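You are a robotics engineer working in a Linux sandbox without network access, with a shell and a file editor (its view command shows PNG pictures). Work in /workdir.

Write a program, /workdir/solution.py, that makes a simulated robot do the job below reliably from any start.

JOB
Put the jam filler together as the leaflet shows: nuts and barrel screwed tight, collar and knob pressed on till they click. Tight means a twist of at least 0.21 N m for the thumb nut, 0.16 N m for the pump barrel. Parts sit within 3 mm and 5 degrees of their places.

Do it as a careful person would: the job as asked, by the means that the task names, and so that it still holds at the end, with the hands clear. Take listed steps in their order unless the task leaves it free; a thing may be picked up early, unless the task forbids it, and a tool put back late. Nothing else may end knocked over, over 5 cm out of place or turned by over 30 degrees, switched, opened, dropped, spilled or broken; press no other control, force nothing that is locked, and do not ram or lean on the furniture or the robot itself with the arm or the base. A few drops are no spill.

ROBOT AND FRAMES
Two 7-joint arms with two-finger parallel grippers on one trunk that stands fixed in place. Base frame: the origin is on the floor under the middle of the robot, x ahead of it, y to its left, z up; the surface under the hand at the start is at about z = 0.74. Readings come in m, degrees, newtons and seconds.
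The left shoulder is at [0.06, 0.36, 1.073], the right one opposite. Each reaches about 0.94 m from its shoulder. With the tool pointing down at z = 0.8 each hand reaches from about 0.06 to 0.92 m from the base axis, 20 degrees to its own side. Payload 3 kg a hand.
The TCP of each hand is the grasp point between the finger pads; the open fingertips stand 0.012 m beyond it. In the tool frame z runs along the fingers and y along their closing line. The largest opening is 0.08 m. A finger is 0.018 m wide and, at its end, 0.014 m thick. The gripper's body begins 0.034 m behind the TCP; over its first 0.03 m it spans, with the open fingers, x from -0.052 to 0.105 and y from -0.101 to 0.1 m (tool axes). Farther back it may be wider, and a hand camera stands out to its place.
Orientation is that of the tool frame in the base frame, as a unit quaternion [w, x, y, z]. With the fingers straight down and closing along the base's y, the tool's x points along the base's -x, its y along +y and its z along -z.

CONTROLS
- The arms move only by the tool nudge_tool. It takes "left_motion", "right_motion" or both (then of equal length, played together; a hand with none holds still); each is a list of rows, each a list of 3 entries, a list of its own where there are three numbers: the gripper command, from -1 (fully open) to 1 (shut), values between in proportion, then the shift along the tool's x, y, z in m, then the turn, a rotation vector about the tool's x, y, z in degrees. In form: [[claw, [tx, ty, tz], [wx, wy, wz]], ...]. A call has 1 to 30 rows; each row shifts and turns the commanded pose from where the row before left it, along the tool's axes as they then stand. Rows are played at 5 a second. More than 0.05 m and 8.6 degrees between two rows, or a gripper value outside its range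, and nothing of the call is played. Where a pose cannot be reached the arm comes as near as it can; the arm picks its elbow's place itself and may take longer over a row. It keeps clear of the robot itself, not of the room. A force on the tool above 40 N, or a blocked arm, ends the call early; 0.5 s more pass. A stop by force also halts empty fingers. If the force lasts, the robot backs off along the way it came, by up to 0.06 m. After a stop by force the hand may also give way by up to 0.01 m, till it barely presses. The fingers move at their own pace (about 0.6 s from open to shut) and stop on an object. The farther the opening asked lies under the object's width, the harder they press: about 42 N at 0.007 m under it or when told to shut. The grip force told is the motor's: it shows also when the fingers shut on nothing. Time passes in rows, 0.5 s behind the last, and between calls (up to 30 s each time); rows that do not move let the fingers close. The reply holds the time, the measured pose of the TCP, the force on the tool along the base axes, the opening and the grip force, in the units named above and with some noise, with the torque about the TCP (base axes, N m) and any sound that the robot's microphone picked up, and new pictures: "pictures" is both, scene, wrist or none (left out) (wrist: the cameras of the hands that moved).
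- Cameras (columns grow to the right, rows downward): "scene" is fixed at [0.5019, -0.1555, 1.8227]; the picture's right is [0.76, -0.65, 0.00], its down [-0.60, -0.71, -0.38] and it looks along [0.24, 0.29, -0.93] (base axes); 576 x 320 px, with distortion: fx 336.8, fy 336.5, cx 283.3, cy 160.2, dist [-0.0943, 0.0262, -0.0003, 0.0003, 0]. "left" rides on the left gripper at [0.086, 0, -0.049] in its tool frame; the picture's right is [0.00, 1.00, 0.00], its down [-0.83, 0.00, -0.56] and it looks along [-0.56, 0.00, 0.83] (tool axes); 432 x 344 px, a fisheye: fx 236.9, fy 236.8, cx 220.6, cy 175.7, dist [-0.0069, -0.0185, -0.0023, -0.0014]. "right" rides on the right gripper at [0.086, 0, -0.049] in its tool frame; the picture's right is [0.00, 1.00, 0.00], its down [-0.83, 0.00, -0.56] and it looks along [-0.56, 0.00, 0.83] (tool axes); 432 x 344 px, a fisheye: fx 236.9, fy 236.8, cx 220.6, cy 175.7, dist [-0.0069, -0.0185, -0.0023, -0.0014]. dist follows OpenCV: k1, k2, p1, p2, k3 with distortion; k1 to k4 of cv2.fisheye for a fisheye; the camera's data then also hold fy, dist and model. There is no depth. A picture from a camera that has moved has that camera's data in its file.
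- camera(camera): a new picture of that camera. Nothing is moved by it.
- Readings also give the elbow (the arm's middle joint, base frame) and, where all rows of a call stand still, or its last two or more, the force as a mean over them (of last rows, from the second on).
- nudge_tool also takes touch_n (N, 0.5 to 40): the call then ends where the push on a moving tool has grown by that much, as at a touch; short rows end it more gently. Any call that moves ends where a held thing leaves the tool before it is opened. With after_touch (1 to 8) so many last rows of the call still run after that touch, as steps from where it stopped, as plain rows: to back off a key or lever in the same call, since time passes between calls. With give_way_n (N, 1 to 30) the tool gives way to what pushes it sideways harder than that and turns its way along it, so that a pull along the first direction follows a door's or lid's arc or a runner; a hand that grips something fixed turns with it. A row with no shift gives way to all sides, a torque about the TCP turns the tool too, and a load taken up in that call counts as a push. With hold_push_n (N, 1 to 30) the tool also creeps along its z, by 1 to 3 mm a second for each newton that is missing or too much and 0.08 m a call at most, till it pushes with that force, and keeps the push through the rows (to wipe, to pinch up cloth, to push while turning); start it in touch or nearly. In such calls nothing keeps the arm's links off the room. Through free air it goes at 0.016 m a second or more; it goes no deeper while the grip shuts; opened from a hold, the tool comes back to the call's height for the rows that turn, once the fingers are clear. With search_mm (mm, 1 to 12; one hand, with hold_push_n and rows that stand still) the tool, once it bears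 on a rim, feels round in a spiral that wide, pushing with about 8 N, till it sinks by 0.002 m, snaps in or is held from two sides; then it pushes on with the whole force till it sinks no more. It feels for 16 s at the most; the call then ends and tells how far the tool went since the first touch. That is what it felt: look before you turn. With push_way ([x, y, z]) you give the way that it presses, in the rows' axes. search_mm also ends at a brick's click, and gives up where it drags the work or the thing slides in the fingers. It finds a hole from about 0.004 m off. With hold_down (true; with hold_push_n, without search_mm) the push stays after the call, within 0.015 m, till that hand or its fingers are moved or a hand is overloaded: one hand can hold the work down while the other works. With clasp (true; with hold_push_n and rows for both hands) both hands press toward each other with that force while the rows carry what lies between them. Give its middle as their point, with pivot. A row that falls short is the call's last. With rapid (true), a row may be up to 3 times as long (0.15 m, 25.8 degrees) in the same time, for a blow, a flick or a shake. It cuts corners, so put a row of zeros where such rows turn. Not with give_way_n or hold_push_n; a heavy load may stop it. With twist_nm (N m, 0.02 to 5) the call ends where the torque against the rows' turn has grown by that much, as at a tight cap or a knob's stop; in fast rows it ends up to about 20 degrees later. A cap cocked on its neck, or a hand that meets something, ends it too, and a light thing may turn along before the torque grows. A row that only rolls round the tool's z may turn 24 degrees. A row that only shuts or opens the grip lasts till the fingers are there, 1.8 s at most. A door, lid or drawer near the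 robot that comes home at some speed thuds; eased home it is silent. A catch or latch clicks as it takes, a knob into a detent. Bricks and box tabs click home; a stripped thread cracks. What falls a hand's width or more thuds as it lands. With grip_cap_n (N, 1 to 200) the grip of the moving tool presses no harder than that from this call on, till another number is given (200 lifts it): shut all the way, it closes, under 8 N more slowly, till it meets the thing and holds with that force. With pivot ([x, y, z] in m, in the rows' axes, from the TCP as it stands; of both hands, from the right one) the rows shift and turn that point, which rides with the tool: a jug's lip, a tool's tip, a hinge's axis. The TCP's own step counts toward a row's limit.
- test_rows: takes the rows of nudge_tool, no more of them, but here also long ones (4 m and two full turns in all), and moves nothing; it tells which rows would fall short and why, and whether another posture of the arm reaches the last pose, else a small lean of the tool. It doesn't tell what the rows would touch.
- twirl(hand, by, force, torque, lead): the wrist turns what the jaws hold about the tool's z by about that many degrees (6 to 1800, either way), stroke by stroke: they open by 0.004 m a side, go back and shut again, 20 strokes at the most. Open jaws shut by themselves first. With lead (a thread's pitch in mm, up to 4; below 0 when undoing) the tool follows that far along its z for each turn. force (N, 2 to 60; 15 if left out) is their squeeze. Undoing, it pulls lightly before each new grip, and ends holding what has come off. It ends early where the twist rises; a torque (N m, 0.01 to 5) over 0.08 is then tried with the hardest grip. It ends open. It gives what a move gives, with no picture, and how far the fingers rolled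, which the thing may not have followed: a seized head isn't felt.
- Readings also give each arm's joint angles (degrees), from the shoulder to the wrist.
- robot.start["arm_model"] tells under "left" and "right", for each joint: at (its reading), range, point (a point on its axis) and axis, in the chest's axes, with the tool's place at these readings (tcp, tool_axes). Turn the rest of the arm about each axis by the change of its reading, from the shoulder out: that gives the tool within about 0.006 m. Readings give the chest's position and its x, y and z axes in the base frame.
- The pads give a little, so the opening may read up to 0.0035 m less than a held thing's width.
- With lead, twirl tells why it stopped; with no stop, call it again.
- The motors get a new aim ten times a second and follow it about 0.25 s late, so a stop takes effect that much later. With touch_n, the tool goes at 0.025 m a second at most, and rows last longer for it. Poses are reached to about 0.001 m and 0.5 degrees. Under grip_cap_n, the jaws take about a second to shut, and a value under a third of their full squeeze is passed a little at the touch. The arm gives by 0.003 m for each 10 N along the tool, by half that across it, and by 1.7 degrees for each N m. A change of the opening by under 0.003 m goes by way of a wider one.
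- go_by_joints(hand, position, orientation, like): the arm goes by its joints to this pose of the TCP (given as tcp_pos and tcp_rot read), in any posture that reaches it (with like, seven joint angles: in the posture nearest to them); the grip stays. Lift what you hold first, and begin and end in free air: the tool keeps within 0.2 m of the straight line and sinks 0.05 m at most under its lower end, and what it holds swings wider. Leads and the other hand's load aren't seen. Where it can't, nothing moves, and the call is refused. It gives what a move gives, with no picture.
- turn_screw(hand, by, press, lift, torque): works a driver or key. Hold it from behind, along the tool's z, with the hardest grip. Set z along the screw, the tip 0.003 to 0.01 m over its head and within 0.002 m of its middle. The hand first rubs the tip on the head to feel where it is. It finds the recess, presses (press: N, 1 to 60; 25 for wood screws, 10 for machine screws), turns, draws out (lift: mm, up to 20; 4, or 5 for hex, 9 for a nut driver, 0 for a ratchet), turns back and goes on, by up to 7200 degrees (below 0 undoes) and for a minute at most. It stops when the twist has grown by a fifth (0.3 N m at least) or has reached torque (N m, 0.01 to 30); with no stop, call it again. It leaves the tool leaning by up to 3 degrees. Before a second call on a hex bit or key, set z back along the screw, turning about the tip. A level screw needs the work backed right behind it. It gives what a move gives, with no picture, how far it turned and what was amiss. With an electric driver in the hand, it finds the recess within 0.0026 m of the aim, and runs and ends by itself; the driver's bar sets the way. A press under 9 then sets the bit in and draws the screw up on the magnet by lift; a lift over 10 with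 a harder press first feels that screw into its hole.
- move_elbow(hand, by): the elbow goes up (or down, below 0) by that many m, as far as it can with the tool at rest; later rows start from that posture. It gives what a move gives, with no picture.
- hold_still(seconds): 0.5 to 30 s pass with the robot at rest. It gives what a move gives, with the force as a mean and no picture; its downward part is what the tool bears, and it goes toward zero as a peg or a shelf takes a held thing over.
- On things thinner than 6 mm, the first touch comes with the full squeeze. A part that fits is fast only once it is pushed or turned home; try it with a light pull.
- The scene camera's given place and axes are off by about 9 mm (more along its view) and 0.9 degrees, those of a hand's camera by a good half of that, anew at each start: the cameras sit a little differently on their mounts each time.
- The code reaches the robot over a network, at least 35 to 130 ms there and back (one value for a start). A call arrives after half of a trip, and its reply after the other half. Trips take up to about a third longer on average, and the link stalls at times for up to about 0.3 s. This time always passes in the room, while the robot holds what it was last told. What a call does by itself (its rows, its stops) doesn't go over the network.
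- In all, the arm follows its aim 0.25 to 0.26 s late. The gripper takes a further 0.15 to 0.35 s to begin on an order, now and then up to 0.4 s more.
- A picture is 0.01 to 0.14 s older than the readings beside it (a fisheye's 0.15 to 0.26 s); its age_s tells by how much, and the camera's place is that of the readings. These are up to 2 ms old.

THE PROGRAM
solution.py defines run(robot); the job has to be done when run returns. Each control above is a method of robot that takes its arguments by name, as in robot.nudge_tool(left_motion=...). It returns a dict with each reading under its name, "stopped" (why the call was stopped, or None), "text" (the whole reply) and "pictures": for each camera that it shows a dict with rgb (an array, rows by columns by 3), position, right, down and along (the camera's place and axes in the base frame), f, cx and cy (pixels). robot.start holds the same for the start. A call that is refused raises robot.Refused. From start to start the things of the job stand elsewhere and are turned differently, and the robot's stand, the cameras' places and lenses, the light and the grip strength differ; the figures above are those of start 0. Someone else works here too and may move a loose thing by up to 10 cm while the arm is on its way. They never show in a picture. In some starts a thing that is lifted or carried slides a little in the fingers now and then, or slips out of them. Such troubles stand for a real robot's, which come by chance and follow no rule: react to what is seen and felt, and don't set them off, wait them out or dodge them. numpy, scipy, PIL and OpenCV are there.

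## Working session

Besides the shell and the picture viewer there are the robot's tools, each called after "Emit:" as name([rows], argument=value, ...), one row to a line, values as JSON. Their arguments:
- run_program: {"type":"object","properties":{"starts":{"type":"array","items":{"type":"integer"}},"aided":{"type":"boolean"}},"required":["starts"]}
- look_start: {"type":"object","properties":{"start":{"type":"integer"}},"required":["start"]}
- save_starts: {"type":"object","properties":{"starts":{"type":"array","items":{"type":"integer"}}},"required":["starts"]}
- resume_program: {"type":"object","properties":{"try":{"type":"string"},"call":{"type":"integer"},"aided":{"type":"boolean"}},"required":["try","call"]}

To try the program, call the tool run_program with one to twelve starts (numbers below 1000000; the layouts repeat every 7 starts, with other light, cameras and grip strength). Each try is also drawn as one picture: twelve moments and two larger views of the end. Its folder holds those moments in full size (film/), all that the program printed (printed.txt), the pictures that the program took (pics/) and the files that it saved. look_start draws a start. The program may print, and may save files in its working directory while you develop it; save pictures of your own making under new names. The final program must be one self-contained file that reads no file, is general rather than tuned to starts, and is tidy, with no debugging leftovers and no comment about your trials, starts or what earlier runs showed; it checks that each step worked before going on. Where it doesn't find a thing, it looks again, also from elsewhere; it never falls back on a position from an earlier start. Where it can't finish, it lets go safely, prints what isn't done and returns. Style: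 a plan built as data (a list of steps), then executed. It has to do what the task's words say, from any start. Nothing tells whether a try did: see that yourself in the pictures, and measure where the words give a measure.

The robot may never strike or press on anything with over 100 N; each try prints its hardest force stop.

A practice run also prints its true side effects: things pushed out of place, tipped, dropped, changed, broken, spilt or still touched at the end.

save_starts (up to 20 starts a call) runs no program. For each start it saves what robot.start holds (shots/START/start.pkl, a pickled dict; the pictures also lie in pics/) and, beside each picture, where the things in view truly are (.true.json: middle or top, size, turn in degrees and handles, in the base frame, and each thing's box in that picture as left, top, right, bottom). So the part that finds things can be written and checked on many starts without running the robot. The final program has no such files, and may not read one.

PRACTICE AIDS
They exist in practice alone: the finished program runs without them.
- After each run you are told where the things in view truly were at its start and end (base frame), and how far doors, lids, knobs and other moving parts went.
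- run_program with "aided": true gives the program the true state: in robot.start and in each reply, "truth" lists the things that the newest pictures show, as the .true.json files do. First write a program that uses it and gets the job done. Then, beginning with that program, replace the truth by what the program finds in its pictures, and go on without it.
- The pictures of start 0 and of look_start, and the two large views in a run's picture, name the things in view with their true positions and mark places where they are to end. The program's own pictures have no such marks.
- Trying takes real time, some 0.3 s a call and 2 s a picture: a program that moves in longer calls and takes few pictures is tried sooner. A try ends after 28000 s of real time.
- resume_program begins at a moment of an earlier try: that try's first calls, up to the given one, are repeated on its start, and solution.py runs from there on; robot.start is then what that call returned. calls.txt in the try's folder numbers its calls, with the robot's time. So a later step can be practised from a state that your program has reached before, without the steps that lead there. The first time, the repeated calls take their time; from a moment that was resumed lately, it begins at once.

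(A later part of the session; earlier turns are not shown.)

```bash
cd /workdir; wc -l src/*; cat src/a_geometry.py
```

```text
   373 src/a_geometry.py
   303 src/b_vision.py
   151 src/c_motion.py
   259 src/d_search.py
   571 src/e_handling.py
   557 src/f_job.py
    98 src/z_dev.py
  2312 total
"""Puts the jam filler together in the order of its leaflet.

Every thing is modelled as a few convex pieces. The same model serves to find a thing in
the hand cameras' pictures (by its outline) and to keep the hands clear of it. The job
is the list PLAN at the end of this file; run() works through it and checks each step.
Shapes are written in millimetres, everything else is in metres, degrees and newtons.
"""
import copy
import re
from collections import Counter
from dataclasses import dataclass, replace
from functools import cached_property, lru_cache
from itertools import chain, product

import cv2
import numpy as np
from scipy.spatial import ConvexHull, cKDTree
from scipy.spatial.transform import Rotation

MM = 0.001
TABLE = 0.74
UP = np.array([0.0, 0.0, 1.0])
FINGERS_DOWN = np.diag([-1.0, 1.0, -1.0])


class Setback(Exception):
    """Something did not go as planned; the step may be tried again."""


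# ---------------------------------------------------------------- poses (4 x 4 matrices)

def turn(vector):
    """The rotation matrix of a rotation vector in degrees."""
    return cv2.Rodrigues(np.radians(np.asarray(vector, float)))[0]


def turn_of(matrix):
    return Rotation.from_matrix(matrix[:3, :3]).as_rotvec(degrees=True)


def frame(place=(0, 0, 0), axes=np.eye(3)):
    pose = np.eye(4)
    pose[:3, :3], pose[:3, 3] = axes, place
    return pose


def inverse(pose):
    return frame(-pose[:3, :3].T @ pose[:3, 3], pose[:3, :3].T)


def apply(pose, points):
    return np.asarray(points) @ pose[:3, :3].T + pose[:3, 3]


def shifted(pose, by):
    return frame(pose[:3, 3] + by, pose[:3, :3])


def spun(pose, angle, about=None, axis=UP):
    """The pose turned about an axis through a point (its own origin if none is given)."""
    about = pose[:3, 3] if about is None else about
    rotation = turn(np.asarray(axis) * angle)
    return frame(about + rotation @ (pose[:3, 3] - about), rotation @ pose[:3, :3])


def first(pair):
    return pair[0]


def length(vector):
    return float(np.linalg.norm(vector))


def unit(vector):
    return vector / np.maximum(np.linalg.norm(vector, axis=-1, keepdims=True), 1e-12)


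def cross(a, b):
    return np.array([a[1] * b[2] - a[2] * b[1], a[2] * b[0] - a[0] * b[2], a[0] * b[1] - a[1] * b[0]])


def bearing(vector):
    return float(np.degrees(np.arctan2(vector[1], vector[0])))


def heading(angle):
    return np.array([np.cos(np.radians(angle)), np.sin(np.radians(angle)), 0.0])


def wrap(angle, middle=0.0):
    return middle + (angle - middle + 180) % 360 - 180


def swing(start, end):
    """The shortest rotation vector that takes one direction to another."""
    axis = cross(start, end)
    return unit(axis) * np.degrees(np.arctan2(length(axis), np.dot(start, end)))


def tool_axes(yaw, tilt=0.0):
    """Fingers down and camera looking towards yaw, then fingers raised that way by tilt."""
    return turn(UP * yaw) @ turn([0, -tilt, 0]) @ FINGERS_DOWN


# ---------------------------------------------------------------- shapes

class Piece:
    """A convex solid, or a flat mark on one. Its tone says how its outline shows.

    A pale face has a normal: it stands out only while it looks upwards, into the light.
    """

    def __init__(self, tone, points, solid=True, normal=None):
        self.tone, self.normal = tone, normal
        self.points = np.asarray(points, float) * MM
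        self.middle = self.points.mean(0)
        self.radius = float(np.linalg.norm(self.points - self.middle, axis=1).max())
        self.hull = ConvexHull(self.points) if solid else None
        self.planes = np.unique(self.hull.equations.round(6), axis=0) if solid else None

    def skin(self, spacing):
        """Points spread over the solid's surface."""
        patches = []
        for a, b, c in self.points[self.hull.simplices]:
            n = int(max(length(b - a), length(c - a), length(c - b)) / spacing) + 1
            i, j = np.nonzero(np.add.outer(np.arange(n + 1), np.arange(n + 1)) <= n)
            patches.append(a + np.outer(i / n, b - a) + np.outer(j / n, c - a))
        return np.vstack(patches)

    def shows(self, pose):
        return self.tone is not None and (self.normal is None or pose[2, :3] @ self.normal > 0.7)

    def gap(self, points):
        """A lower bound of each point's distance from the solid, negative inside it."""
        return (points @ self.planes[:, :3].T + self.planes[:, 3]).max(1)

    def crossing(self, eye, points):
        """Where the lines from the eye (0) to the points (1) enter and leave the solid."""
        slope = (points - eye) @ self.planes[:, :3].T
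        height = self.planes[:, :3] @ eye + self.planes[:, 3]
        share = -height / np.where(np.abs(slope) < 1e-12, 1e-12, slope)
        return np.where(slope < 0, share, 0).max(-1), np.where(slope >= 0, share, 99).min(-1)


def rings(profile, at=(0, 0), forward=False):
    """Circles (radius, height) round an upright axis, or round one that points along -y."""
    angle = np.linspace(0, 2 * np.pi, 36, endpoint=False)
    x, y, z = np.hstack([[r * np.cos(angle), r * np.sin(angle), np.full(36, h)] for r, h in profile])
    return np.c_[x + at[0], -z, y + at[1]] if forward else np.c_[x + at[0], y + at[1], z]


def lathe(tone, *profile, **where):
    return Piece(tone, rings(profile, **where))


def disc(tone, radius, height, **where):
    return Piece(tone, rings([(radius, height + 0.05)], **where), solid=False)


def box(tone, xs, ys, zs, normal=None):
    return Piece(tone, list(product(xs, ys, zs)), min(len(ys), len(zs)) > 1, normal)


class Shape:
    """Pieces in one frame: the origin is in the middle of the foot, z points up."""

    def __init__(self, *pieces):
        self.pieces = pieces
        self.solids = [piece for piece in pieces if piece.hull is not None]
        self.corners = np.vstack([piece.points for piece in self.solids])
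        self.middle = (self.corners.min(0) + self.corners.max(0)) / 2
        self.radius = float(np.linalg.norm(self.corners - self.middle, axis=1).max())
        self.height = float(self.corners[:, 2].max())
        self._skin = None

    def joined(self, other, offset):
        return Shape(*self.pieces, *[Piece(piece.tone, apply(offset, piece.points) / MM, piece.hull is not None,
                                           piece.normal) for piece in other.pieces])

    @property
    def skin(self):
        if self._skin is None:
            points = np.vstack([self.corners] + [[piece.middle, *piece.skin(3 * MM)] for piece in self.solids])
            self._skin = points[np.unique(np.round(points / (4 * MM)), axis=0, return_index=True)[1]]
        return self._skin


SIDES = (-1, 1)
SHAPES = {
    "base": Shape(
        box("dark", (-119.5, 119.5), (-64.5, 64.5), (2.6, 11.7)),
        box("red", (-75.3, 75.3), (-60.2, -19.8), (11.9,)),
        *[lathe(None, (12, 12), (12, 39.2), at=(82 * s, 25)) for s in SIDES],
        *[lathe("steel", (4, 39.2), (4, 88), (3, 89), at=(82 * s, 25)) for s in SIDES]),
    "block": Shape(
        box(None, (-95, 95), (-24, 24), (0, 31.7)),
        box("faint", (-95.2, 95.2), (-24.1, 24.1), (31.75,), UP),
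        box("faint", (-95.2, 95.2), (-24.1, 24.1), (-0.05,), -UP),
        box("faint", (-95.2, 95.2), (-24.1,), (0, 31.7), (0, -1, 0)),
        disc("blue", 20.9, 31.8, at=(-36, 0)),
        disc("unblue", 14.6, 31.8, at=(-36, 0)),
        disc("dim", 14.2, 31.8, at=(36, 0)),
        *[disc("dim", 4.5, z, at=(82 * s, 0)) for s in SIDES for z in (-0.2, 31.8)],
        *[disc("dim", 6.6, 42, at=(45 * s, 15.8), forward=True) for s in SIDES],
        *[lathe("steel", (9.8, 24), (9.8, 42), at=(45 * s, 15.8), forward=True) for s in SIDES]),
    "board": Shape(
        box("yellow", (-125, 125), (-95, 95), (1, 6)),
        lathe(None, (13.7, 6), (13.7, 20), at=(-90, 55)),
        lathe(None, (9, 0), (9, 12), at=(75, -57)),
        *[box(None, (u - 11, u + 11), (v - 3, v + 3), (6, 23))
          for u in (-85, -15) for v in (-68, -12)]),
    "nut": Shape(
        lathe("dark", (13.5, 5), (14, 5.8), (14, 13.8), (13.2, 14.7)),
        lathe("dark", (8, 0), (8, 5)),
        disc("faint", 7.8, 0),
        *[disc("dark", 4.2, z) for z in (0, 14.7)]),
    "nozzle": Shape(
        lathe("steel", (5.8, 0), (5.8, 17.5)),
        lathe("red", (8.4, 17.3), (9.2, 18.3), (9.2, 37), (8.4, 38)),
        lathe("steel", (3.5, 38), (3.5, 82), (2.4, 92)),
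        disc("dim", 1.7, 92)),
    "barrel": Shape(
        lathe("steel", (13.9, 0), (13.9, 26.5)),
        lathe("steel", (17, 26), (17.8, 27.5), (17.8, 43), (17, 44)),
        lathe("steel", (13.9, 44), (13.9, 75)),
        disc("dim", 11.1, 75)),
    "piston": Shape(
        lathe("steel", (9.8, 0), (9.8, 24)),
        lathe("steel", (3.95, 24), (3.95, 111), (3.2, 112))),
    "collar": Shape(
        lathe("green", (18.4, 0), (18.4, 15.9)),
        disc("dim", 14.2, 0),
        disc("dim", 5.2, 15.9)),
    "knob": Shape(
        lathe("red", (8.3, 0), (8.3, 15.4)),
        lathe("red", (16.5, 15.4), (18.5, 17.4), (18.5, 27.3), (15.5, 29.3), (8, 30.8)),
        disc("dim", 4.2, 0)),
    "cage": Shape(
        lathe("blue", (13.7, 0), (13.7, 36.3)),
        disc("dim", 6, 0),
        disc("dim", 11, 36.3)),
    "ball": Shape(
        lathe("steel", *[(9 * np.sin(a), 9 - 9 * np.cos(a)) for a in np.linspace(0.15, 3, 13)])),
    "hopper": Shape(
        lathe("steel", (17.7, 0), (17.7, 22)),
        lathe("steel", (17.7, 22), (48, 58.5), (48, 100.2)),
        disc("steel", 44.8, 100.2)),
    "lid": Shape(
        lathe(None, (44, 0), (44, 8)),
        lathe(None, (49.9, 8), (49.9, 10.4)),
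        disc("faint", 49.9, 10.4),
        lathe("blue", (7.5, 10.5), (7.5, 22.5)),
        lathe("blue", (11.5, 22.5), (11.5, 32.8), (9, 33.6))),
}

HAND = Shape(
    Piece(None, [(x * w, y * 101, z) for x in SIDES for y in SIDES for w, z in ((21, -34), (32, -100))]),
    box(None, (-52, -20), (-20, 20), (-88, -44)),
    lathe(None, (46, -100), (46, -250)),
    box(None, (72, 105), (-15, 15), (-68, -36)),
    Piece(None, [(x, y * 6, z + dz) for x, z in ((20, -86), (80, -58)) for y in SIDES for dz in (-6, 6)]))
PALM = Shape(HAND.pieces[0])


@lru_cache(maxsize=None)
def fingers(opening):
    """Both fingers in the tool frame, at an opening in whole millimetres."""
    half, pieces = opening / 2, []
    for side in SIDES:
        pieces.append(box(None, (-9, 9), (side * half, side * (half + 14)), (-11, 12)))
        pieces.append(Piece(None, [(x * w, side * (half + y), z) for x in SIDES for w, y, z in (
            (9, 7, -11), (9, 15, -11), (10.5, 4, -36), (10.5, 27, -36), (10.5, 27, -26))]))
    return Shape(*pieces)


class Thing:
    """A thing and where it is believed to be: in the room, or relative to what carries it.

    It is fitted once it is in its seat, and finished once it is fast there and has been checked.
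    """

    def __init__(self, name, kind):
        self.name, self.kind, self.shape = name, kind, SHAPES[kind]
        self.carrier = None
        self.offset = None
        self.fitted = False
        self.finished = False
        self.views = []
        self.merit = 1.0
        self.last_pose = None

    @property
    def known(self):
        return self.offset is not None and (not self.fitted or self.carrier.known)

    @property
    def pose(self):
        return self.offset if self.carrier is None else self.carrier.pose @ self.offset

    @pose.setter
    def pose(self, pose):
        self.offset = pose if self.carrier is None else inverse(self.carrier.pose) @ pose

    @property
    def place(self):
        return self.pose[:3, 3]

    @property
    def middle(self):
        return apply(self.pose, self.shape.middle)

    @property
    def lost(self):
        return self.offset is None and self.last_pose is not None

    def lose(self):
        self.last_pose = self.pose
        self.carrier, self.offset, self.fitted, self.finished, self.views = None, None, False, False, []

    def found(self, pose, merit):
        """Notes a search's result. A thing that had not moved after all is known to show badly."""
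        unmoved = self.lost and length((pose - self.last_pose)[:3, 3]) < 4 * MM
        self.pose, self.views, self.merit = pose, [], min(self.merit, merit) / 2 if unmoved else merit

    def attach(self, carrier):
        pose = self.pose
        self.carrier = carrier
        self.pose = pose

    @property
    def root(self):
        """The loose thing that this one is fixed to, or itself."""
        return self.carrier.root if self.fitted else self


def clearance(shape, pose, cloud, limit=0.02):
    """How near a shape at this pose comes to a cloud of points, up to a limit."""
    corners = apply(pose, shape.corners)
    near = cloud[cloud[:, 2] > corners[:, 2].min() - limit]
    local = apply(inverse(pose), near[within(near, corners, limit)])
    least = limit
    for piece in shape.solids:
        inside = within(local, piece.points, limit)
        if inside.any():
            least = min(least, float(piece.gap(local[inside]).min()))
    return least


def within(points, corners, margin):
    return np.all((points > corners.min(0) - margin) & (points < corners.max(0) + margin), axis=1)


def lowest(shape, pose):
    return float(apply(pose, shape.corners)[:, 2].min())


def ground(point):
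    return np.r_[point[:2], TABLE]


def tilt_of(pose):
    return float(np.degrees(np.arccos(np.clip(pose[2, 2], -1, 1))))


def attitude(yaw, tilt):
    """The axes of a thing that is rolled by tilt about its x, which points towards yaw."""
    return turn(UP * yaw) @ turn([tilt, 0, 0])


def rested(shape, spot, yaw=0.0, tilt=0.0):
    """The pose of a shape that rests with its middle over a spot."""
    pose = frame(axes=attitude(yaw, tilt))
    return shifted(pose, spot - np.r_[apply(pose, shape.middle)[:2], lowest(shape, pose) if tilt else 0])
```

```bash
cd /workdir; cat src/c_motion.py
```

```text
# ---------------------------------------------------------------- arms

def split(pose, near):
    """A tool's axes as a yaw (the one nearest to a given yaw) and a lean off the vertical."""
    lean = swing(-UP, pose[:3, 2])
    upright = turn(lean).T @ pose[:3, :3] @ FINGERS_DOWN
    return wrap(bearing(upright[:, 0]), near), lean


def apart(first, second):
    return length(first[:3, 3] - second[:3, 3])


class Arm:
    """One arm: its latest readings, its reach and the ways to move it."""

    LONGEST, WRIST_BEHIND, WRIST_ASIDE = 0.719, 0.207, 0.088
    CAMERA_PLACE, CAMERA_SIGHT = np.array([0.086, 0, -0.049]), unit(np.array([-0.56, 0, 0.83]))

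    def __init__(self, robot, side):
        self.robot, self.side = robot, side
        self.outward = 1 if side == "left" else -1
        self.shoulder = np.add(robot.start["chest position"], robot.start["arm_model"][side]["point"][0])
        self.rest = frame(self.shoulder + (0.33, 0.1 * self.outward, -0.03), FINGERS_DOWN)
        self.mount = np.eye(4)
        self.load = None
        self.claw = -1.0
        self.heard = []
        self.read(robot.start)

    def read(self, reply):
        w, x, y, z = reply[f"{self.side}_tcp_rot"]
        self.pose = frame(reply[f"{self.side}_tcp_pos"], Rotation.from_quat([x, y, z, w]).as_matrix())
        roll = self.outward * reply[f"{self.side}_joint angles"][-1]
        self.yaw = split(self.pose, self.facing(self.pose[:3, 3]) + roll)[0]
        self.force = np.array(reply[f"{self.side}_force"], float)
        self.moment = np.array(reply[f"{self.side}_moment"], float)
        self.opening = reply[f"{self.side}_grip_width"]
        self.stopped = reply["stopped"]
        self.heard += re.findall(r"\w+", " ".join(re.findall(r"heard: (.*)", reply["text"])))

    @property
    def fingers(self):
        return fingers(round(max(self.opening, 0) / MM))

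    @property
    def holding(self):
        return self.load is not None and self.opening > MM

    def facing(self, point):
        return bearing(point - self.shoulder)

    def yaw_for(self, pose):
        """A pose's yaw as the wrist would have to wind to it."""
        return split(pose, self.facing(pose[:3, 3]) - 45 * self.outward)[0]

    def winding(self, pose):
        return self.outward * (self.yaw_for(pose) - self.facing(pose[:3, 3]))

    def slack(self, pose):
        """How much of the arm's length is to spare at a pose."""
        along = pose[:3, 2]
        wrist = pose[:3, 3] - self.WRIST_BEHIND * along - self.shoulder
        depth = wrist @ along
        return self.LONGEST - float(np.hypot(length(wrist - depth * along) - self.WRIST_ASIDE, depth))

    def within_reach(self, pose, spare=2 * MM):
        """The pose, drawn towards the shoulder if it is too far out."""
        for _ in range(4):
            pose = shifted(pose, heading(self.facing(pose[:3, 3])) * min(0.0, self.slack(pose) - spare))
        return pose

    def vantage(self, target, distance, winding=0.0, lean=0.0):
        """A pose whose camera looks at a point, with the fingers raised outwards by lean."""
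        facing = self.facing(target)
        axes = turn(-lean * heading(facing + 90)) @ tool_axes(facing + self.outward * winding)
        place = target - axes @ (distance * self.CAMERA_SIGHT + self.CAMERA_PLACE)
        return self.within_reach(frame(place, axes), 0.01)

    def line(self, start, end, step=0.04):
        """Poses from start to end that are at most one row apart."""
        yaw, lean = split(start, self.yaw)
        to_yaw, to_lean = split(end, yaw)
        if abs(to_yaw - yaw) > 15:
            to_yaw = self.yaw_for(end)
        count = int(max(apart(start, end) / step, (abs(to_yaw - yaw) + length(to_lean - lean)) / 8)) + 1
        return [frame(start[:3, 3] + share * (end - start)[:3, 3],
                      turn(lean + share * (to_lean - lean)) @ tool_axes(yaw + share * (to_yaw - yaw)))
                for share in np.arange(1, count + 1) / count]

    def call(self, control, **arguments):
        self.read(getattr(self.robot, control)(**arguments))

    def play(self, poses, **options):
        """Takes the tool through these poses; it ends early where a call is stopped."""
        steps = [inverse(before) @ after for before, after in zip([self.pose] + poses, poses)]
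        rows = [[self.claw, step[:3, 3].tolist(), turn_of(step).tolist()] for step in steps]
        for first in range(0, len(rows), 30):
            self.call("nudge_tool", **{f"{self.side}_motion": rows[first:first + 30]}, **options)
            if self.stopped:
                break

    def follow(self, poses, **options):
        """Plays poses through free air and checks that the tool arrived."""
        self.play(poses, **options)
        if not self.stopped and apart(self.pose, poses[-1]) > 0.005:
            nearest = int(np.argmin([apart(self.pose, pose) for pose in poses]))
            self.play(self.line(self.pose, poses[nearest], 0.01) + poses[nearest + 1:], **options)
        if self.stopped or apart(self.pose, poses[-1]) > 0.012:
            raise Setback(f"the {self.side} hand did not arrive ({self.stopped or 'out of reach'})")

    def move(self, pose, step=0.04, **options):
        self.follow(self.line(self.pose, pose, step), **options)

    def settle(self, pose, tolerance=0.5 * MM, tries=5):
        """Corrects what the joints' friction leaves of a move."""
        for attempt in range(tries):
            error = inverse(self.pose) @ pose
            shift, lean = error[:3, 3], turn_of(error)
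            if length(shift) < tolerance and length(lean) < 0.7:
                break
            share = 0.7 if attempt else 1.0
            self.move(self.pose @ frame(share * shift, turn(share * lean * min(1, length(lean)))), 0.01)

    def feel(self, pose, force, step=1.5 * MM):
        """Moves slowly towards a pose and tells whether a touch ended the move."""
        self.play(self.line(self.pose, pose, step), touch_n=force)
        return bool(self.stopped)

    def roll(self, angle, rows, **options):
        """Turns the tool about its own axis, clockwise as seen from the wrist."""
        motion = [[self.claw, [0, 0, 0], [0, 0, angle / rows]]] * rows
        self.call("nudge_tool", **{f"{self.side}_motion": motion}, **options)

    def push(self, way, force, rows=5, **options):
        """Presses along a direction with a steady force."""
        self.roll(0, rows, hold_push_n=force, push_way=(way @ self.pose[:3, :3]).tolist(), **options)

    def grip(self, opening):
        """Sets the fingers; at 0 they shut with all their force."""
        self.claw = float(np.clip(1 - opening / 0.04, -1, 1))
        self.play([self.pose])

    def pause(self, seconds=0.5):
        self.call("hold_still", seconds=seconds)

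    def look(self):
        self.pause()
        return Picture(self.robot.camera(camera=self.side)["pictures"][self.side], self)
```

```bash
cd /workdir; cat src/e_handling.py
```

```text
# ---------------------------------------------------------------- handling things

@dataclass(frozen=True)
class Grip:
    """Where the pads' middle goes on a thing, its width there and the play of the open fingers (mm).

    At a pitch of 0 the fingers come from the thing's top, at 180 from its foot. A grip
    with an aside is on a rim: one finger goes inside, so it has to come along the axis.
    """
    point: tuple
    width: float
    play: float = 9
    spins: tuple = (0,)
    pitches: tuple = tuple(range(-140, 141, 10))
    asides: tuple = (0,)
    depth: float = 3
    rolls: tuple = (0,)

    @property
    def opening(self):
        return round(self.width + 2 * self.play)

    @cached_property
    def holds(self):
        """The tool poses, in the thing's frame, that make this grip."""
        turns = [tool_axes(spin, pitch) @ turn(UP * roll) for spin, pitch, roll in product(self.spins, self.pitches, self.rolls)]
        return [frame((self.point + axes @ (0, aside, -self.depth)) * MM, axes) for axes, aside in product(turns, self.asides)]

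    def entry(self, pose):
        """The direction from which the fingers come to a thing at a pose."""
        return pose[:3, 2] if any(self.asides) else UP


ALL_ROUND = tuple(range(0, 360, 15))
SPINS = np.array([frame(axes=turn(UP * spin)) for spin in ALL_ROUND])
FROM_FOOT = tuple(range(90, 271, 10))
GRIPS = {
    "block": [Grip((0, 0, 19), 48, 11, spins=(0, 180), pitches=(0,)),
              Grip((0, 0, 13), 48, 11, spins=(0, 180), pitches=(160, 180, 200)),
              Grip((0, -15, 16), 31.7, 11, spins=(90,), pitches=(90,), rolls=(-90, 90))],
    "nut": [Grip((0, 0, 11), 28), Grip((0, 0, 12), 28, depth=5), Grip((0, 0, 10), 28, pitches=FROM_FOOT, depth=9)],
    "nozzle": [Grip((0, 0, 31), 18.4, 7), Grip((0, 0, 29), 18.4, 7, depth=7.5)],
    "barrel": [Grip((0, 0, 60), 27.8), Grip((0, 0, 35), 35.6), Grip((0, 0, 13), 27.8, pitches=FROM_FOOT)],
    "piston": [Grip((0, 0, 98), 7.9), Grip((0, 0, 14), 19.6, 7, pitches=FROM_FOOT, depth=7.5)],
    "collar": [Grip((0, 0, 13), 36.8), Grip((0, 0, 6), 36.8, pitches=FROM_FOOT, depth=5)],
    "knob": [Grip((0, 0, 23), 37), Grip((0, 0, 5), 16.6, pitches=FROM_FOOT, depth=4)],
    "cage": [Grip((0, 0, 29), 27.4), Grip((0, 0, 7), 27.4, pitches=FROM_FOOT)],
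    "ball": [Grip((0, 0, 9), 18, 6, depth=7.5)],
    "hopper": [Grip((0, 0, 88), 3.2, 8, pitches=(0, 10, 20, -20), asides=(-46.4, 46.4)),
               Grip((2.5, 0, 91), 5.7, 8, pitches=(30, 40), asides=(-45.2, 45.2)),
               Grip((0, 0, 10), 35.4, pitches=FROM_FOOT)],
    "lid": [Grip((0, 0, 27), 23)],
}
NEVER = -np.inf
MEETING = np.array([0.62, 0, TABLE + 0.28])
VIEWPOINTS = ((0, 0), (-80, 15), (60, 15))


def sweep(shape, poses, every=3):
    return np.vstack([apply(pose, shape.skin[::every]) for pose in poses])


def slid(pose, by):
    """The poses, 5 mm apart, that a thing passes on a straight way."""
    return [shifted(pose, by * share) for share in np.linspace(0, 1, int(length(by) / (5 * MM)) + 2)]


def spins_of(thing):
    """The turns about its own axis that leave a thing as it is."""
    return SPINS[:1] if thing.kind in ("base", "block") else SPINS


def drawn_back(tool, by):
    return tool @ frame((0, 0, -by))


class Worker:
    """Both arms at work on the scene."""

    def __init__(self, robot):
        self.arms = self.left, self.right = Arm(robot, "left"), Arm(robot, "right")
        self.scene = Scene()
        self.reserved = np.zeros((0, 3))
        self.tried = Counter()

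    def other(self, arm):
        return self.left if arm is self.right else self.right

    # ------------------------------------------------------------ getting about

    @staticmethod
    def room(arm, pose, cloud, floor=TABLE):
        """How near a hand and its load come to a cloud or to a height."""
        shapes = [(HAND, pose), (arm.fingers, pose)] + ([(arm.load.shape, pose @ arm.load.offset)] if arm.load else [])
        return min(min(clearance(shape, at, cloud), lowest(shape, at) - floor) for shape, at in shapes)

    def route(self, arm, goal):
        """Poses that lead to a goal over what lies between; a load goes slowly and no higher than need be."""
        cloud = self.scene.cloud(arm.load)
        step, climb = (0.018, 0.016) if arm.load else (0.036, 0.022)
        floor = TABLE + (0.008 if arm.load else 0.033 if apart(arm.pose, goal) < 0.08 else 0.088)
        level = [arm.pose] + arm.line(arm.pose, shifted(goal, UP * (arm.pose - goal)[2, 3]), step)
        rows = np.arange(len(level))
        slopes = climb * np.maximum(np.abs(rows[:, None] - rows) - 1, 0)
        needed = np.full(len(level), min(arm.pose[2, 3], goal[2, 3]))
        needed[[0, -1]] = arm.pose[2, 3], goal[2, 3]
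        while needed.max() < 1.17:
            heights = (needed - slopes).max(1)
            across = [arm.within_reach(shifted(pose, UP * (height - pose[2, 3])), 6 * MM)
                      for pose, height in zip(level, heights)]
            blocked = np.array([self.room(arm, pose, cloud, floor) < 0.012 for pose in across])
            if not blocked.any():
                up = arm.line(arm.pose, shifted(level[0], UP * (heights[0] - level[0][2, 3])), climb)
                down = arm.line(shifted(goal, UP * (heights[-1] - goal[2, 3])), goal, climb)
                ends = [[arm.within_reach(pose, MM) for pose in leg] for leg in (up, down)]
                return ends[0] + across[1:] + ends[1]
            needed[blocked] = heights[blocked] + 0.012
        raise Setback("there is no clear way for the hand")

    def withdraw(self, arm):
        if apart(arm.pose, arm.rest) > 0.03:
            arm.follow(self.route(arm, arm.rest))

    def travel(self, arm, goal):
        self.withdraw(self.other(arm))
        arm.follow(self.route(arm, goal))

    def with_room(self, arm, pose):
        """The pose, raised as far as is needed to leave room round the hand."""
        cloud = self.scene.cloud(arm.load)
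        while self.room(arm, pose, cloud) < 0.015:
            pose = arm.within_reach(shifted(pose, 0.01 * UP), 0.01)
        return pose

    def view(self, arm, target, distance, winding=0.0, lean=0.0):
        self.travel(arm, self.with_room(arm, arm.vantage(target, distance, winding, lean)))
        return arm.look()

    def views(self, target, distance):
        """Pictures of a place from three sides, by the nearer hand unless one is loaded."""
        arm = max(self.arms, key=lambda arm: (arm.load is not None, -length(target - arm.shoulder)))
        return [self.view(arm, target, distance, *viewpoint) for viewpoint in VIEWPOINTS]

    def locate(self, thing):
        """Looks for a lost thing, first round where it was last seen and then all along the counter."""
        scene = self.scene
        last = ground(apply(thing.last_pose, thing.shape.middle))
        along = [np.array([scene.front + 0.22, y, TABLE]) for y in (0.55, 0.3, 0.05, -0.2)]
        best = 0.0, None
        for target in [last] + sorted(along, key=lambda target: length(target - last)):
            pictures = self.views(target, 0.27)
            trace("LOST", thing.name, pictures[0].number, target, [(t['centre'], t['yaw'], t['tilt']) for t in DEV['truth'] if KIND.get(t['name']) == thing.kind])  #DEV
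            scene.refresh(pictures)
            if thing.kind not in RESTS:
                if scene.find(thing, pictures):
                    return
                continue
            for place in scene.suspects(thing, pictures, target):
                close = self.views(place, 0.15 + thing.shape.radius)
                best = max([best] + scene.hunt(thing, close, place, 0.035), key=first)
                trace("CLOSE", thing.name, close[0].number, place, best[0])  #DEV
                if best[0] > 0.75:
                    break
            if best[0] > 0.75:
                break
        merit, pose = best
        if merit < 0.48:
            raise Setback(f"the {thing.name} is nowhere to be seen")
        if thing.kind != "block":
            pose = frame(pose[:3, 3], attitude(bearing(pose[:3, 2]) + 90, tilt_of(pose)))
        log("LOCATED", thing, pose, merit, pictures[0])  #DEV
        thing.found(pose, merit)

    # ------------------------------------------------------------ choosing a hold

    @staticmethod
    def ease(arm, tool, widths, clouds=None, leeway=0.0, entry=UP):
        """How much room and reach a hand has on coming down to a pose; NEVER if too little.

        The clouds are the things around and the thing itself; without them only the counter counts.
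        """
        lean, askew = 180 - tilt_of(tool), abs(tool[2, 1])
        if lean > 52 + 4 * leeway / MM or askew > 0.25:
            return NEVER
        winding, slack = arm.winding(tool), min(arm.slack(tool), arm.slack(shifted(tool, 0.04 * entry)))
        if not -180 < winding < 95 or slack < 4 * MM - leeway:
            return NEVER
        shut, wide = (fingers(round(width)) for width in widths)
        body, tips = lowest(HAND, tool) - TABLE, lowest(wide, tool) - TABLE
        for out, rise in ((0, 0), (0.015, 0), (0.03, 0), (0.045, 0.005), (0.045, 0.035)):
            pose = shifted(tool, out * entry + rise * UP)
            if clouds:
                body = min(body, *[clearance(HAND, pose, cloud) for cloud in clouds])
                tips = min(tips, *[clearance(shape, pose, clouds[0], 5 * MM) for shape in (wide, shut)[:1 if out else 2]])
            if body < 4 * MM - leeway or tips < 0.7 * MM - leeway:
                return NEVER
        room = (min(body, 0.015) + min(tips, 0.004) + min(slack, 0.012) / 2) / MM
        return room - 0.1 * lean - 10 * askew - 0.015 * abs(winding)

    def easiest(self, arm, thing, pose, hold, widths, cloud, leeway=0.0, entry=UP):
        """The ease and pose of the best way to have this hold on a thing at a pose."""
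        clouds = cloud, apply(pose, thing.shape.skin)
        hopes = [(self.ease(arm, tool, widths, None, leeway, entry), tool) for tool in pose @ spins_of(thing) @ hold]
        best = NEVER, None
        for hope, tool in sorted(hopes, key=first, reverse=True):
            if hope > best[0] + 0.3:
                best = max(best, (self.ease(arm, tool, widths, clouds, leeway, entry), tool), key=first)
        return best

    def ways(self, thing, pose, grips, ignored=(), among=None):
        """The ease and tool pose of every arm, grip and hold that works on a thing at a pose."""
        cloud = self.scene.cloud(thing, *ignored)
        cloud = cloud[within(cloud, pose[None, :3, 3], 0.3)]
        found = {(arm, grip, index): self.easiest(arm, thing, pose, hold, (grip.width, grip.opening), cloud,
                                                  entry=grip.entry(pose))
                 for arm in self.arms for grip in grips for index, hold in enumerate(grip.holds)
                 if among is None or (arm, grip, index) in among}
        return {key: way for key, way in found.items() if way[0] > NEVER}

    def holds(self, thing, start, goal, grips, ignored=()):
        """The joint ease, and the first tool pose, of every arm, grip and hold that works at both of two poses."""
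        here = self.ways(thing, start, grips, ignored)
        there = self.ways(thing, goal, grips, ignored, here)
        return {key: (here[key][0] + ease, here[key][1]) for key, (ease, _) in there.items()}

    def choose(self, thing, goal, grips, ignored=()):
        """The arm, grip and hold that serve best both where a thing is and where it is to go."""
        holds = self.holds(thing, thing.pose, goal, grips, ignored)
        if not holds:
            return None
        key = max(holds, key=lambda key: holds[key][0] - 12 * grips.index(key[1]) - 3 * self.tried[key])
        self.tried[key] += 1
        trace("choose", thing.name, key[0].side, grips.index(key[1]), holds[key][0], round(key[0].winding(holds[key][1])), round(length(split(holds[key][1], 0)[1])))  #DEV
        return key[0], key[1], inverse(thing.pose) @ holds[key][1]

    def make_way(self, thing, goal, grips):
        """Chooses a hold, first putting small things aside if there is none without that."""
        choice = self.choose(thing, goal, grips)
        if choice is None:
            choice = self.choose(thing, goal, grips, self.scene.small())
            if choice is not None:
                self.clear_for(thing, choice[1], [pose @ choice[2] for pose in (thing.pose, goal)])
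        return choice

    def tool_for(self, arm, goal):
        """The best tool pose that has the load at a goal, or None."""
        thing, width = arm.load, arm.opening / MM + 1
        ease, tool = self.easiest(arm, thing, goal, inverse(thing.offset), (width, width + 11),
                                  self.scene.cloud(thing), 2.5 * MM)
        return tool if ease > NEVER else None

    # ------------------------------------------------------------ taking and leaving

    def check(self, thing, *pictures):
        """Measures a resting thing anew; if it has gone, the step has to start over."""
        if not any([self.scene.confirm(thing, picture) for picture in pictures]):
            thing.root.lose()
            raise Setback(f"the {thing.root.name} is not where it was")

    @staticmethod
    def shut_on(arm, thing, grip):
        arm.grip(0)
        if not max(1, grip.width - 4.5) < arm.opening / MM < grip.width + 2:
            raise Setback(f"the fingers missed the {thing.name}")

    def seize(self, arm, thing, grip, hold):
        """Comes down over a thing, looking twice on the way, and shuts the fingers on it."""
        arm.claw, off = 1 - grip.opening * MM / 0.04, 0.045 * grip.entry(thing.pose)
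        self.travel(arm, shifted(thing.pose @ hold, off))
        self.check(thing, arm.look())
        arm.settle(shifted(thing.pose @ hold, off), 3 * MM)
        if arm.feel(thing.pose @ hold, 4, 4 * MM) and apart(arm.pose, thing.pose @ hold) > 3.5 * MM:
            raise Setback(f"the fingers met something on their way to the {thing.name}")
        self.check(thing, arm.look())
        arm.settle(thing.pose @ hold, 0.8 * MM, 3)
        self.shut_on(arm, thing, grip)

    @staticmethod
    def take_up(arm, thing, hold):
        """Notes that a thing now rides in the fingers, which have centred it between them."""
        error = apply(inverse(thing.pose @ hold), arm.pose[:3, 3])
        thing.last_pose = thing.pose
        thing.carrier, thing.offset = arm, frame(-error * (1, 0, 1)) @ inverse(hold)
        arm.load, thing.views, thing.fitted, thing.merit = thing, [], False, 1.0

    def pick(self, thing, arm, grip, hold):
        self.seize(arm, thing, grip, hold)
        self.take_up(arm, thing, hold)

    @staticmethod
    def keep_hold(arm):
        if not arm.holding:
            raise Setback(f"the {arm.load.name} has slipped out of the fingers")

    def deliver(self, arm, tool):
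        """Carries the load to a pose and measures how it sits, for it may have slid or turned on the way."""
        self.travel(arm, arm.within_reach(shifted(tool, 0.03 * UP), 3 * MM))
< truncated lines 300-311 >
..._ in starts[:1] + sorted(starts[1:], key=lambda start: -start[1])[:2]:
            trial = fit(thing.shape, start, pictures, (3, 0.3, 3, 0.3, 3, 0.4), tool)
            pose, quality = trial if trial[1] > quality + 0.1 else (pose, quality)
        log("held", thing, pose, quality, late)  #DEV
        if quality < 0.35:
            raise Setback(f"the {thing.name} is not to be seen in the fingers")
        thing.pose = pose
        return early, late

    @staticmethod
    def let_go(arm, play=6 * MM, way=0.04 * UP):
        """Opens the fingers and takes them away."""
        arm.grip(arm.opening + 2 * play)
        if arm.load:
            arm.load.attach(None)
            arm.load = None
        arm.move(arm.within_reach(shifted(arm.pose, way), MM), 0.012)

    def fetch(self, thing, goal, detours=3):
        """Gets a thing into a hand that can take it to a goal; returns the arm and its pose there."""
        if thing.carrier not in self.arms:
            choice = self.make_way(thing, goal, GRIPS[thing.kind])
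            if choice is not None:
                self.pick(thing, *choice)
        arm = thing.carrier
        tool = self.tool_for(arm, goal) if arm in self.arms else None
        if tool is not None:
            return arm, tool
        if not detours:
            raise Setback(f"no hand can take the {thing.name} to its place")
        if arm in self.arms:
            self.set_aside(arm)
        else:
            self.restand(thing, goal)
        return self.fetch(thing, goal, detours - 1)

    def put_down(self, thing, goal):
        """Takes a thing to another place on the counter."""
        arm, tool = self.fetch(thing, goal, 0)
        self.deliver(arm, shifted(tool, 0.022 * UP))
        tool = shifted(tool, UP * (TABLE - lowest(thing.shape, tool @ thing.offset)))
        arm.feel(shifted(tool, -3 * MM * UP), 2, 2 * MM)
        self.keep_hold(arm)
        self.let_go(arm)
        thing.pose = shifted(goal, (thing.middle - apply(goal, thing.shape.middle)) * (1, 1, 0))

    # ------------------------------------------------------------ making room

    def places(self, thing, near, tilt, swept=(), count=8):
        """Poses on bare parts of the counter, well apart and off the swept clouds; roomy and near ones first."""
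        shape, front = thing.shape, self.scene.front
        taken = np.vstack([self.scene.cloud(thing), self.reserved, *swept])
        footprint = apply(rested(shape, np.zeros(3), 0, tilt), shape.corners)[:, :2]
        radius = float(np.linalg.norm(footprint, axis=1).max())
        spots = np.array([(x, y, TABLE) for x in np.arange(front + max(radius + 0.025, 0.05), 0.9, 0.01)
                          for y in np.arange(COUNTER_RIGHT + max(radius, 0.04), COUNTER_LEFT - max(radius, 0.06), 0.01)])
        room = cKDTree(taken[:, :2]).query(spots[:, :2])[0] - radius
        order = np.argsort(np.linalg.norm(spots - near, axis=1) - 6 * np.minimum(room, 0.05))
        chosen = []
        for spot in spots[order][room[order] > 0.012]:
            if len(chosen) < count and all(length(spot - other) > 0.04 for other in chosen):
                chosen.append(spot)
        yaws = range(0, 360, 45) if tilt % 180 or thing.kind == "block" else (0,)
        return [rested(shape, spot, yaw, tilt) for spot in chosen for yaw in yaws]

    def on_counter(self, shape, pose):
        x, y, _ = apply(pose, shape.corners).T
        return self.scene.front + 0.015 < x.min() and x.max() < self.scene.front + 0.39 and (
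            COUNTER_RIGHT < y.min() and y.max() < COUNTER_LEFT)

    def set_aside(self, arm):
        """Frees a hand by putting its load down, the right way up if that can be done."""
        thing = arm.load
        goals = [thing.last_pose] if thing.kind == "block" else []
        for tilt in RESTS[thing.kind]:
            goals += self.places(thing, ground(thing.middle), tilt)
        lowered = shifted(thing.pose, UP * (TABLE - lowest(thing.shape, thing.pose)))
        goals += [shifted(lowered, (apply(goal, thing.shape.middle) - thing.middle) * (1, 1, 0)) for goal in goals]
        for goal in goals:
            if self.tool_for(arm, goal) is not None:
                return self.put_down(thing, goal)
        raise Setback(f"there is no room to put the {thing.name} down")

    def clear_away(self, swept, spared=None, margin=0.012):
        """Puts aside the small things that lie in a swept cloud."""
        for thing in self.scene.small():
            if thing is not spared and clearance(thing.shape, thing.pose, swept, margin) < margin:
                arm = self.right if thing.name in RACK else self.left
                goals = [goal for goal in self.places(thing, ground(thing.middle), 0, [swept], 30)
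                         if arm.slack(frame(goal[:3, 3] + 0.02 * UP, FINGERS_DOWN)) > 0.015]
                if not goals:
                    raise Setback(f"there is no room to put the {thing.name} aside")
                trace("aside", thing.name, thing.place, goals[0][:3, 3])  #DEV
                self.put_down(thing, goals[0])

    def clear_for(self, thing, grip, tools):
        """Puts aside what is in the way of a hand that comes down to these poses."""
        tools = [shifted(tool, rise * UP) for tool in tools for rise in (0, 0.03)]
        self.clear_away(np.vstack([sweep(shape, tools) for shape in (HAND, fingers(grip.opening))]), thing, 0.005)

    def drag(self, thing, grips, path, result):
        """Slides or rolls a thing along the counter by a handle; the path is that of a thing that follows it exactly."""
        choice = self.make_way(thing, path[-1], grips)
        if choice is None:
            raise Setback(f"the {thing.name} is out of reach")
        arm, grip, hold = choice
        self.seize(arm, thing, grip, hold)
        arm.play([thing.pose @ inverse(path[0]) @ pose @ inverse(thing.pose) @ arm.pose for pose in path[1:]], touch_n=30)
        self.let_go(arm, 0.012)
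        thing.pose, thing.views = result, []
        if tilt_of(result) > 5 or not self.scene.find(thing, [self.view(arm, thing.middle, 0.24)]):
            thing.lose()
            self.locate(thing)

    def shove(self, thing):
        """Draws a thing that no hand can grasp towards open space, with the shut fingertips on its top."""
        shape, cloud = thing.shape, self.scene.cloud(thing)
        skin = apply(thing.pose, shape.skin)
        top = skin[skin[:, 2] > skin[:, 2].max() - 2 * MM].mean(0)
        tools = [frame(top, tool_axes(yaw, lean)) @ frame((0, 0, -0.014))
                 for yaw, lean in product(ALL_ROUND[::2], range(-45, 46, 15))]
        starts = [(self.ease(arm, tool, (0, 0), (cloud,)), arm, tool) for arm, tool in product(self.arms, tools)]
        starts = sorted(starts, key=first, reverse=True)[:8]
        best = NEVER, None, None, None
        for angle in ALL_ROUND:
            by = 0.05 * heading(angle)
            room = [clearance(shape, shifted(thing.pose, share * by), cloud, 0.04) for share in (0, 0.2, 0.5, 1)]
            if min(room) > min(room[0], 0) - MM and self.on_counter(shape, shifted(thing.pose, by)):
                for ease, arm, tool in starts:
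                    ease += min(self.ease(arm, shifted(tool, share * by), (0, 0), (cloud,)) for share in (0.5, 1))
                    pull = 1.5 if arm.slack(frame(top, FINGERS_DOWN)) < 0.012 else 0.2
                    gain = (room[-1] - pull * by @ heading(arm.facing(top))) / MM
                    best = max(best, (ease + gain, arm, tool, by), key=first)
        merit, arm, tool, by = best
        if merit == NEVER:
            raise Setback(f"no hand can get at the {thing.name}")
        trace("shove", thing.name, arm.side, by, round(length(split(tool, 0)[1])))  #DEV
        hold, arm.claw = inverse(thing.pose) @ tool, 0.97
        self.travel(arm, shifted(tool, 0.03 * UP))
        self.check(thing, arm.look())
        arm.settle(shifted(thing.pose @ hold, 0.015 * UP), MM, 2)
        arm.feel(shifted(thing.pose @ hold, -0.012 * UP), 3)
        arm.play(slid(arm.pose, by)[1:], hold_push_n=12, push_way=(-arm.pose[2, :3]).tolist())
        self.let_go(arm, 0)
        thing.pose = shifted(thing.pose, by)
        thing.lose()
        self.locate(thing)

    # ------------------------------------------------------------ changing the hold

    def restand(self, thing, goal):
        """Puts a thing where, and the way up that, a hand can take it on to its goal; or at least in the open."""
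        upright, *others = RESTS[thing.kind]
        others = [tilt for tilt in others if tilt < tilt_of(thing.pose) + 10]
        spot = self.stopover(thing, goal, upright)
        if spot is None and abs(tilt_of(thing.pose) - upright) > 30:
            spot = self.turn_over(thing, upright)
        for then, tilt in [*product([goal], others), *product([None], [upright] + others)]:
            if spot is None:
                spot = self.stopover(thing, then, tilt)
        if spot is None:
            self.shove(thing)
        else:
            self.put_down(thing, spot)

    def stopover(self, thing, goal, tilt):
        """A pose on the counter that one hold can bring a thing to and another take it on from, or None."""
        grips = GRIPS[thing.kind]
        start = self.ways(thing, thing.pose, grips, self.scene.small()).keys()
        end = start if goal is None else self.ways(thing, goal, grips).keys()
        best, choice = NEVER, None
        for pose in self.places(thing, np.array([self.scene.front + 0.1, 0, TABLE]), tilt, count=4 if tilt else 12):
            there = self.ways(thing, pose, grips, among=start | end)
            merit = sum(max((there[key][0] for key in side & there.keys()), default=NEVER) for side in (start, end))
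            if merit > best:
                best, choice = merit, pose
        trace("stopover", thing.name, tilt, choice is not None and choice[:3, 3], best)  #DEV
        return choice

    def meeting(self, giver, given, taken):
        """The merit and pose of a thing between the hands, with these holds on it, that suit the wrists best."""
        across = unit(given[:3, 2] - taken[:3, 2])
        side = unit(cross(across, given[:3, 1]))
        axes = turn(UP * 90 * (1 + giver.outward)) @ np.array([side, across, cross(side, across)])
        best = NEVER, None
        for roll in ALL_ROUND:
            pose = frame(axes=turn((0, roll, 0)) @ axes)
            pose = shifted(pose, MEETING - apply(pose, (given + taken)[:3, 3] / 2))
            tools = (giver, pose @ given), (self.other(giver), pose @ taken)
            if all(tool[2, 2] < 0.02 and abs(tool[0, 2]) < 0.3 and -170 < arm.winding(tool) < 130 for arm, tool in tools):
                best = max(best, (-sum(tool[2, 2] + 0.01 * abs(arm.winding(tool)) for arm, tool in tools), pose), key=first)
        return best

    def takeover(self, thing, giver, given, width, offers):
        """The best of the other hand's offers to take a thing that is so held: merit, grip, hold, meeting."""
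        steps = (0, 0.015, 0.03, 0.06)
        leaving = [drawn_back(given, by) for by in steps]
        cloud = np.vstack([sweep(HAND, leaving, 2), sweep(fingers(round(width)), [given], 1),
                           sweep(fingers(round(width) + 12), leaving, 1)])
        best = NEVER, None, None, None
        for (arm, grip, index), spin in product(offers, (0, 90, 180, 270)):
            if arm is not giver:
                taken = frame(axes=turn(UP * (bearing(given[:3, 1]) + spin))) @ grip.holds[index]
                coming = [drawn_back(taken, by) for by in steps]
                tips = min(clearance(fingers(round(grip.width)), taken, cloud),
                           *[clearance(fingers(grip.opening), tool, cloud) for tool in coming])
                body = min(clearance(HAND, tool, cloud) for tool in coming) if tips > 2 * MM else 0
                if body > 6 * MM:
                    comfort, pose = self.meeting(giver, given, taken)
                    merit = (min(tips, 0.006) + body / 2) / MM + comfort + offers[arm, grip, index][0] / 2
                    best = max(best, (merit, grip, taken, pose), key=first)
        return best

    def turn_over(self, thing, tilt):
        """Passes a thing from hand to hand so that it can be put down at a tilt; returns where, or None."""
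        grips = GRIPS[thing.kind]
        spots, offers = {}, {}
        for arm in self.arms:
            for spot in self.places(thing, np.array([self.scene.front + 0.1, 0.1 * arm.outward, TABLE]), tilt):
                found = {key: way for key, way in self.ways(thing, spot, grips).items() if key[0] is arm}
                if len(found) >= 3:
                    spots[arm] = spot
                    offers.update(sorted(found.items(), key=lambda item: -item[1][0])[:6])
                    break
        picks = self.ways(thing, thing.pose, grips) or self.ways(thing, thing.pose, grips, self.scene.small())
        merits = {key: ease + self.takeover(thing, key[0], inverse(thing.pose) @ tool, key[1].width, offers)[0]
                  for key, (ease, tool) in sorted(picks.items(), key=lambda item: -item[1][0])[:16]}
        if max(merits.values(), default=NEVER) == NEVER:
            return None
        giver, grip, _ = key = max(merits, key=merits.get)
        given = inverse(thing.pose) @ picks[key][1]
        trace("turn over", thing.name, giver.side, grips.index(grip), merits[key], round(length(split(picks[key][1], 0)[1])))  #DEV
        self.clear_for(thing, grip, [picks[key][1]])
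        self.pick(thing, giver, grip, given)
        self.deliver(giver, self.takeover(thing, giver, given, grip.width, offers)[3] @ given)
        self.hand_over(giver, *self.takeover(thing, giver, inverse(thing.offset), grip.width, offers)[1:])
        return spots[self.other(giver)]

    def hand_over(self, giver, grip, hold, meeting):
        thing, taker = giver.load, self.other(giver)
        if meeting is None:
            raise Setback(f"the {thing.name} cannot change hands as it is held")
        self.travel(giver, meeting @ inverse(thing.offset))
        taker.claw = 1 - grip.opening * MM / 0.04
        tool = thing.pose @ hold
        trace("meet", [(a.side, round(a.winding(t)), t[:3, 2].round(2)) for a, t in ((giver, giver.pose), (taker, tool))])  #DEV
        taker.follow(self.route(taker, drawn_back(tool, 0.14)))
        leaver = taker
        try:
            taker.move(drawn_back(tool, 0.04), 0.015)
            taker.settle(drawn_back(tool, 0.04), MM, 2)
            taker.look()  #DEV
            if taker.feel(tool, 4, 4 * MM) or apart(taker.pose, tool) > 5 * MM:
                raise Setback(f"the {taker.side} hand does not get at the {thing.name}")
            taker.settle(tool, 0.8 * MM, 3)
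            self.shut_on(taker, thing, grip)
            self.take_up(taker, thing, hold)
            leaver, giver.load = giver, None
        finally:
            self.let_go(leaver, way=-0.14 * leaver.pose[:3, 2])
            self.withdraw(leaver)
```

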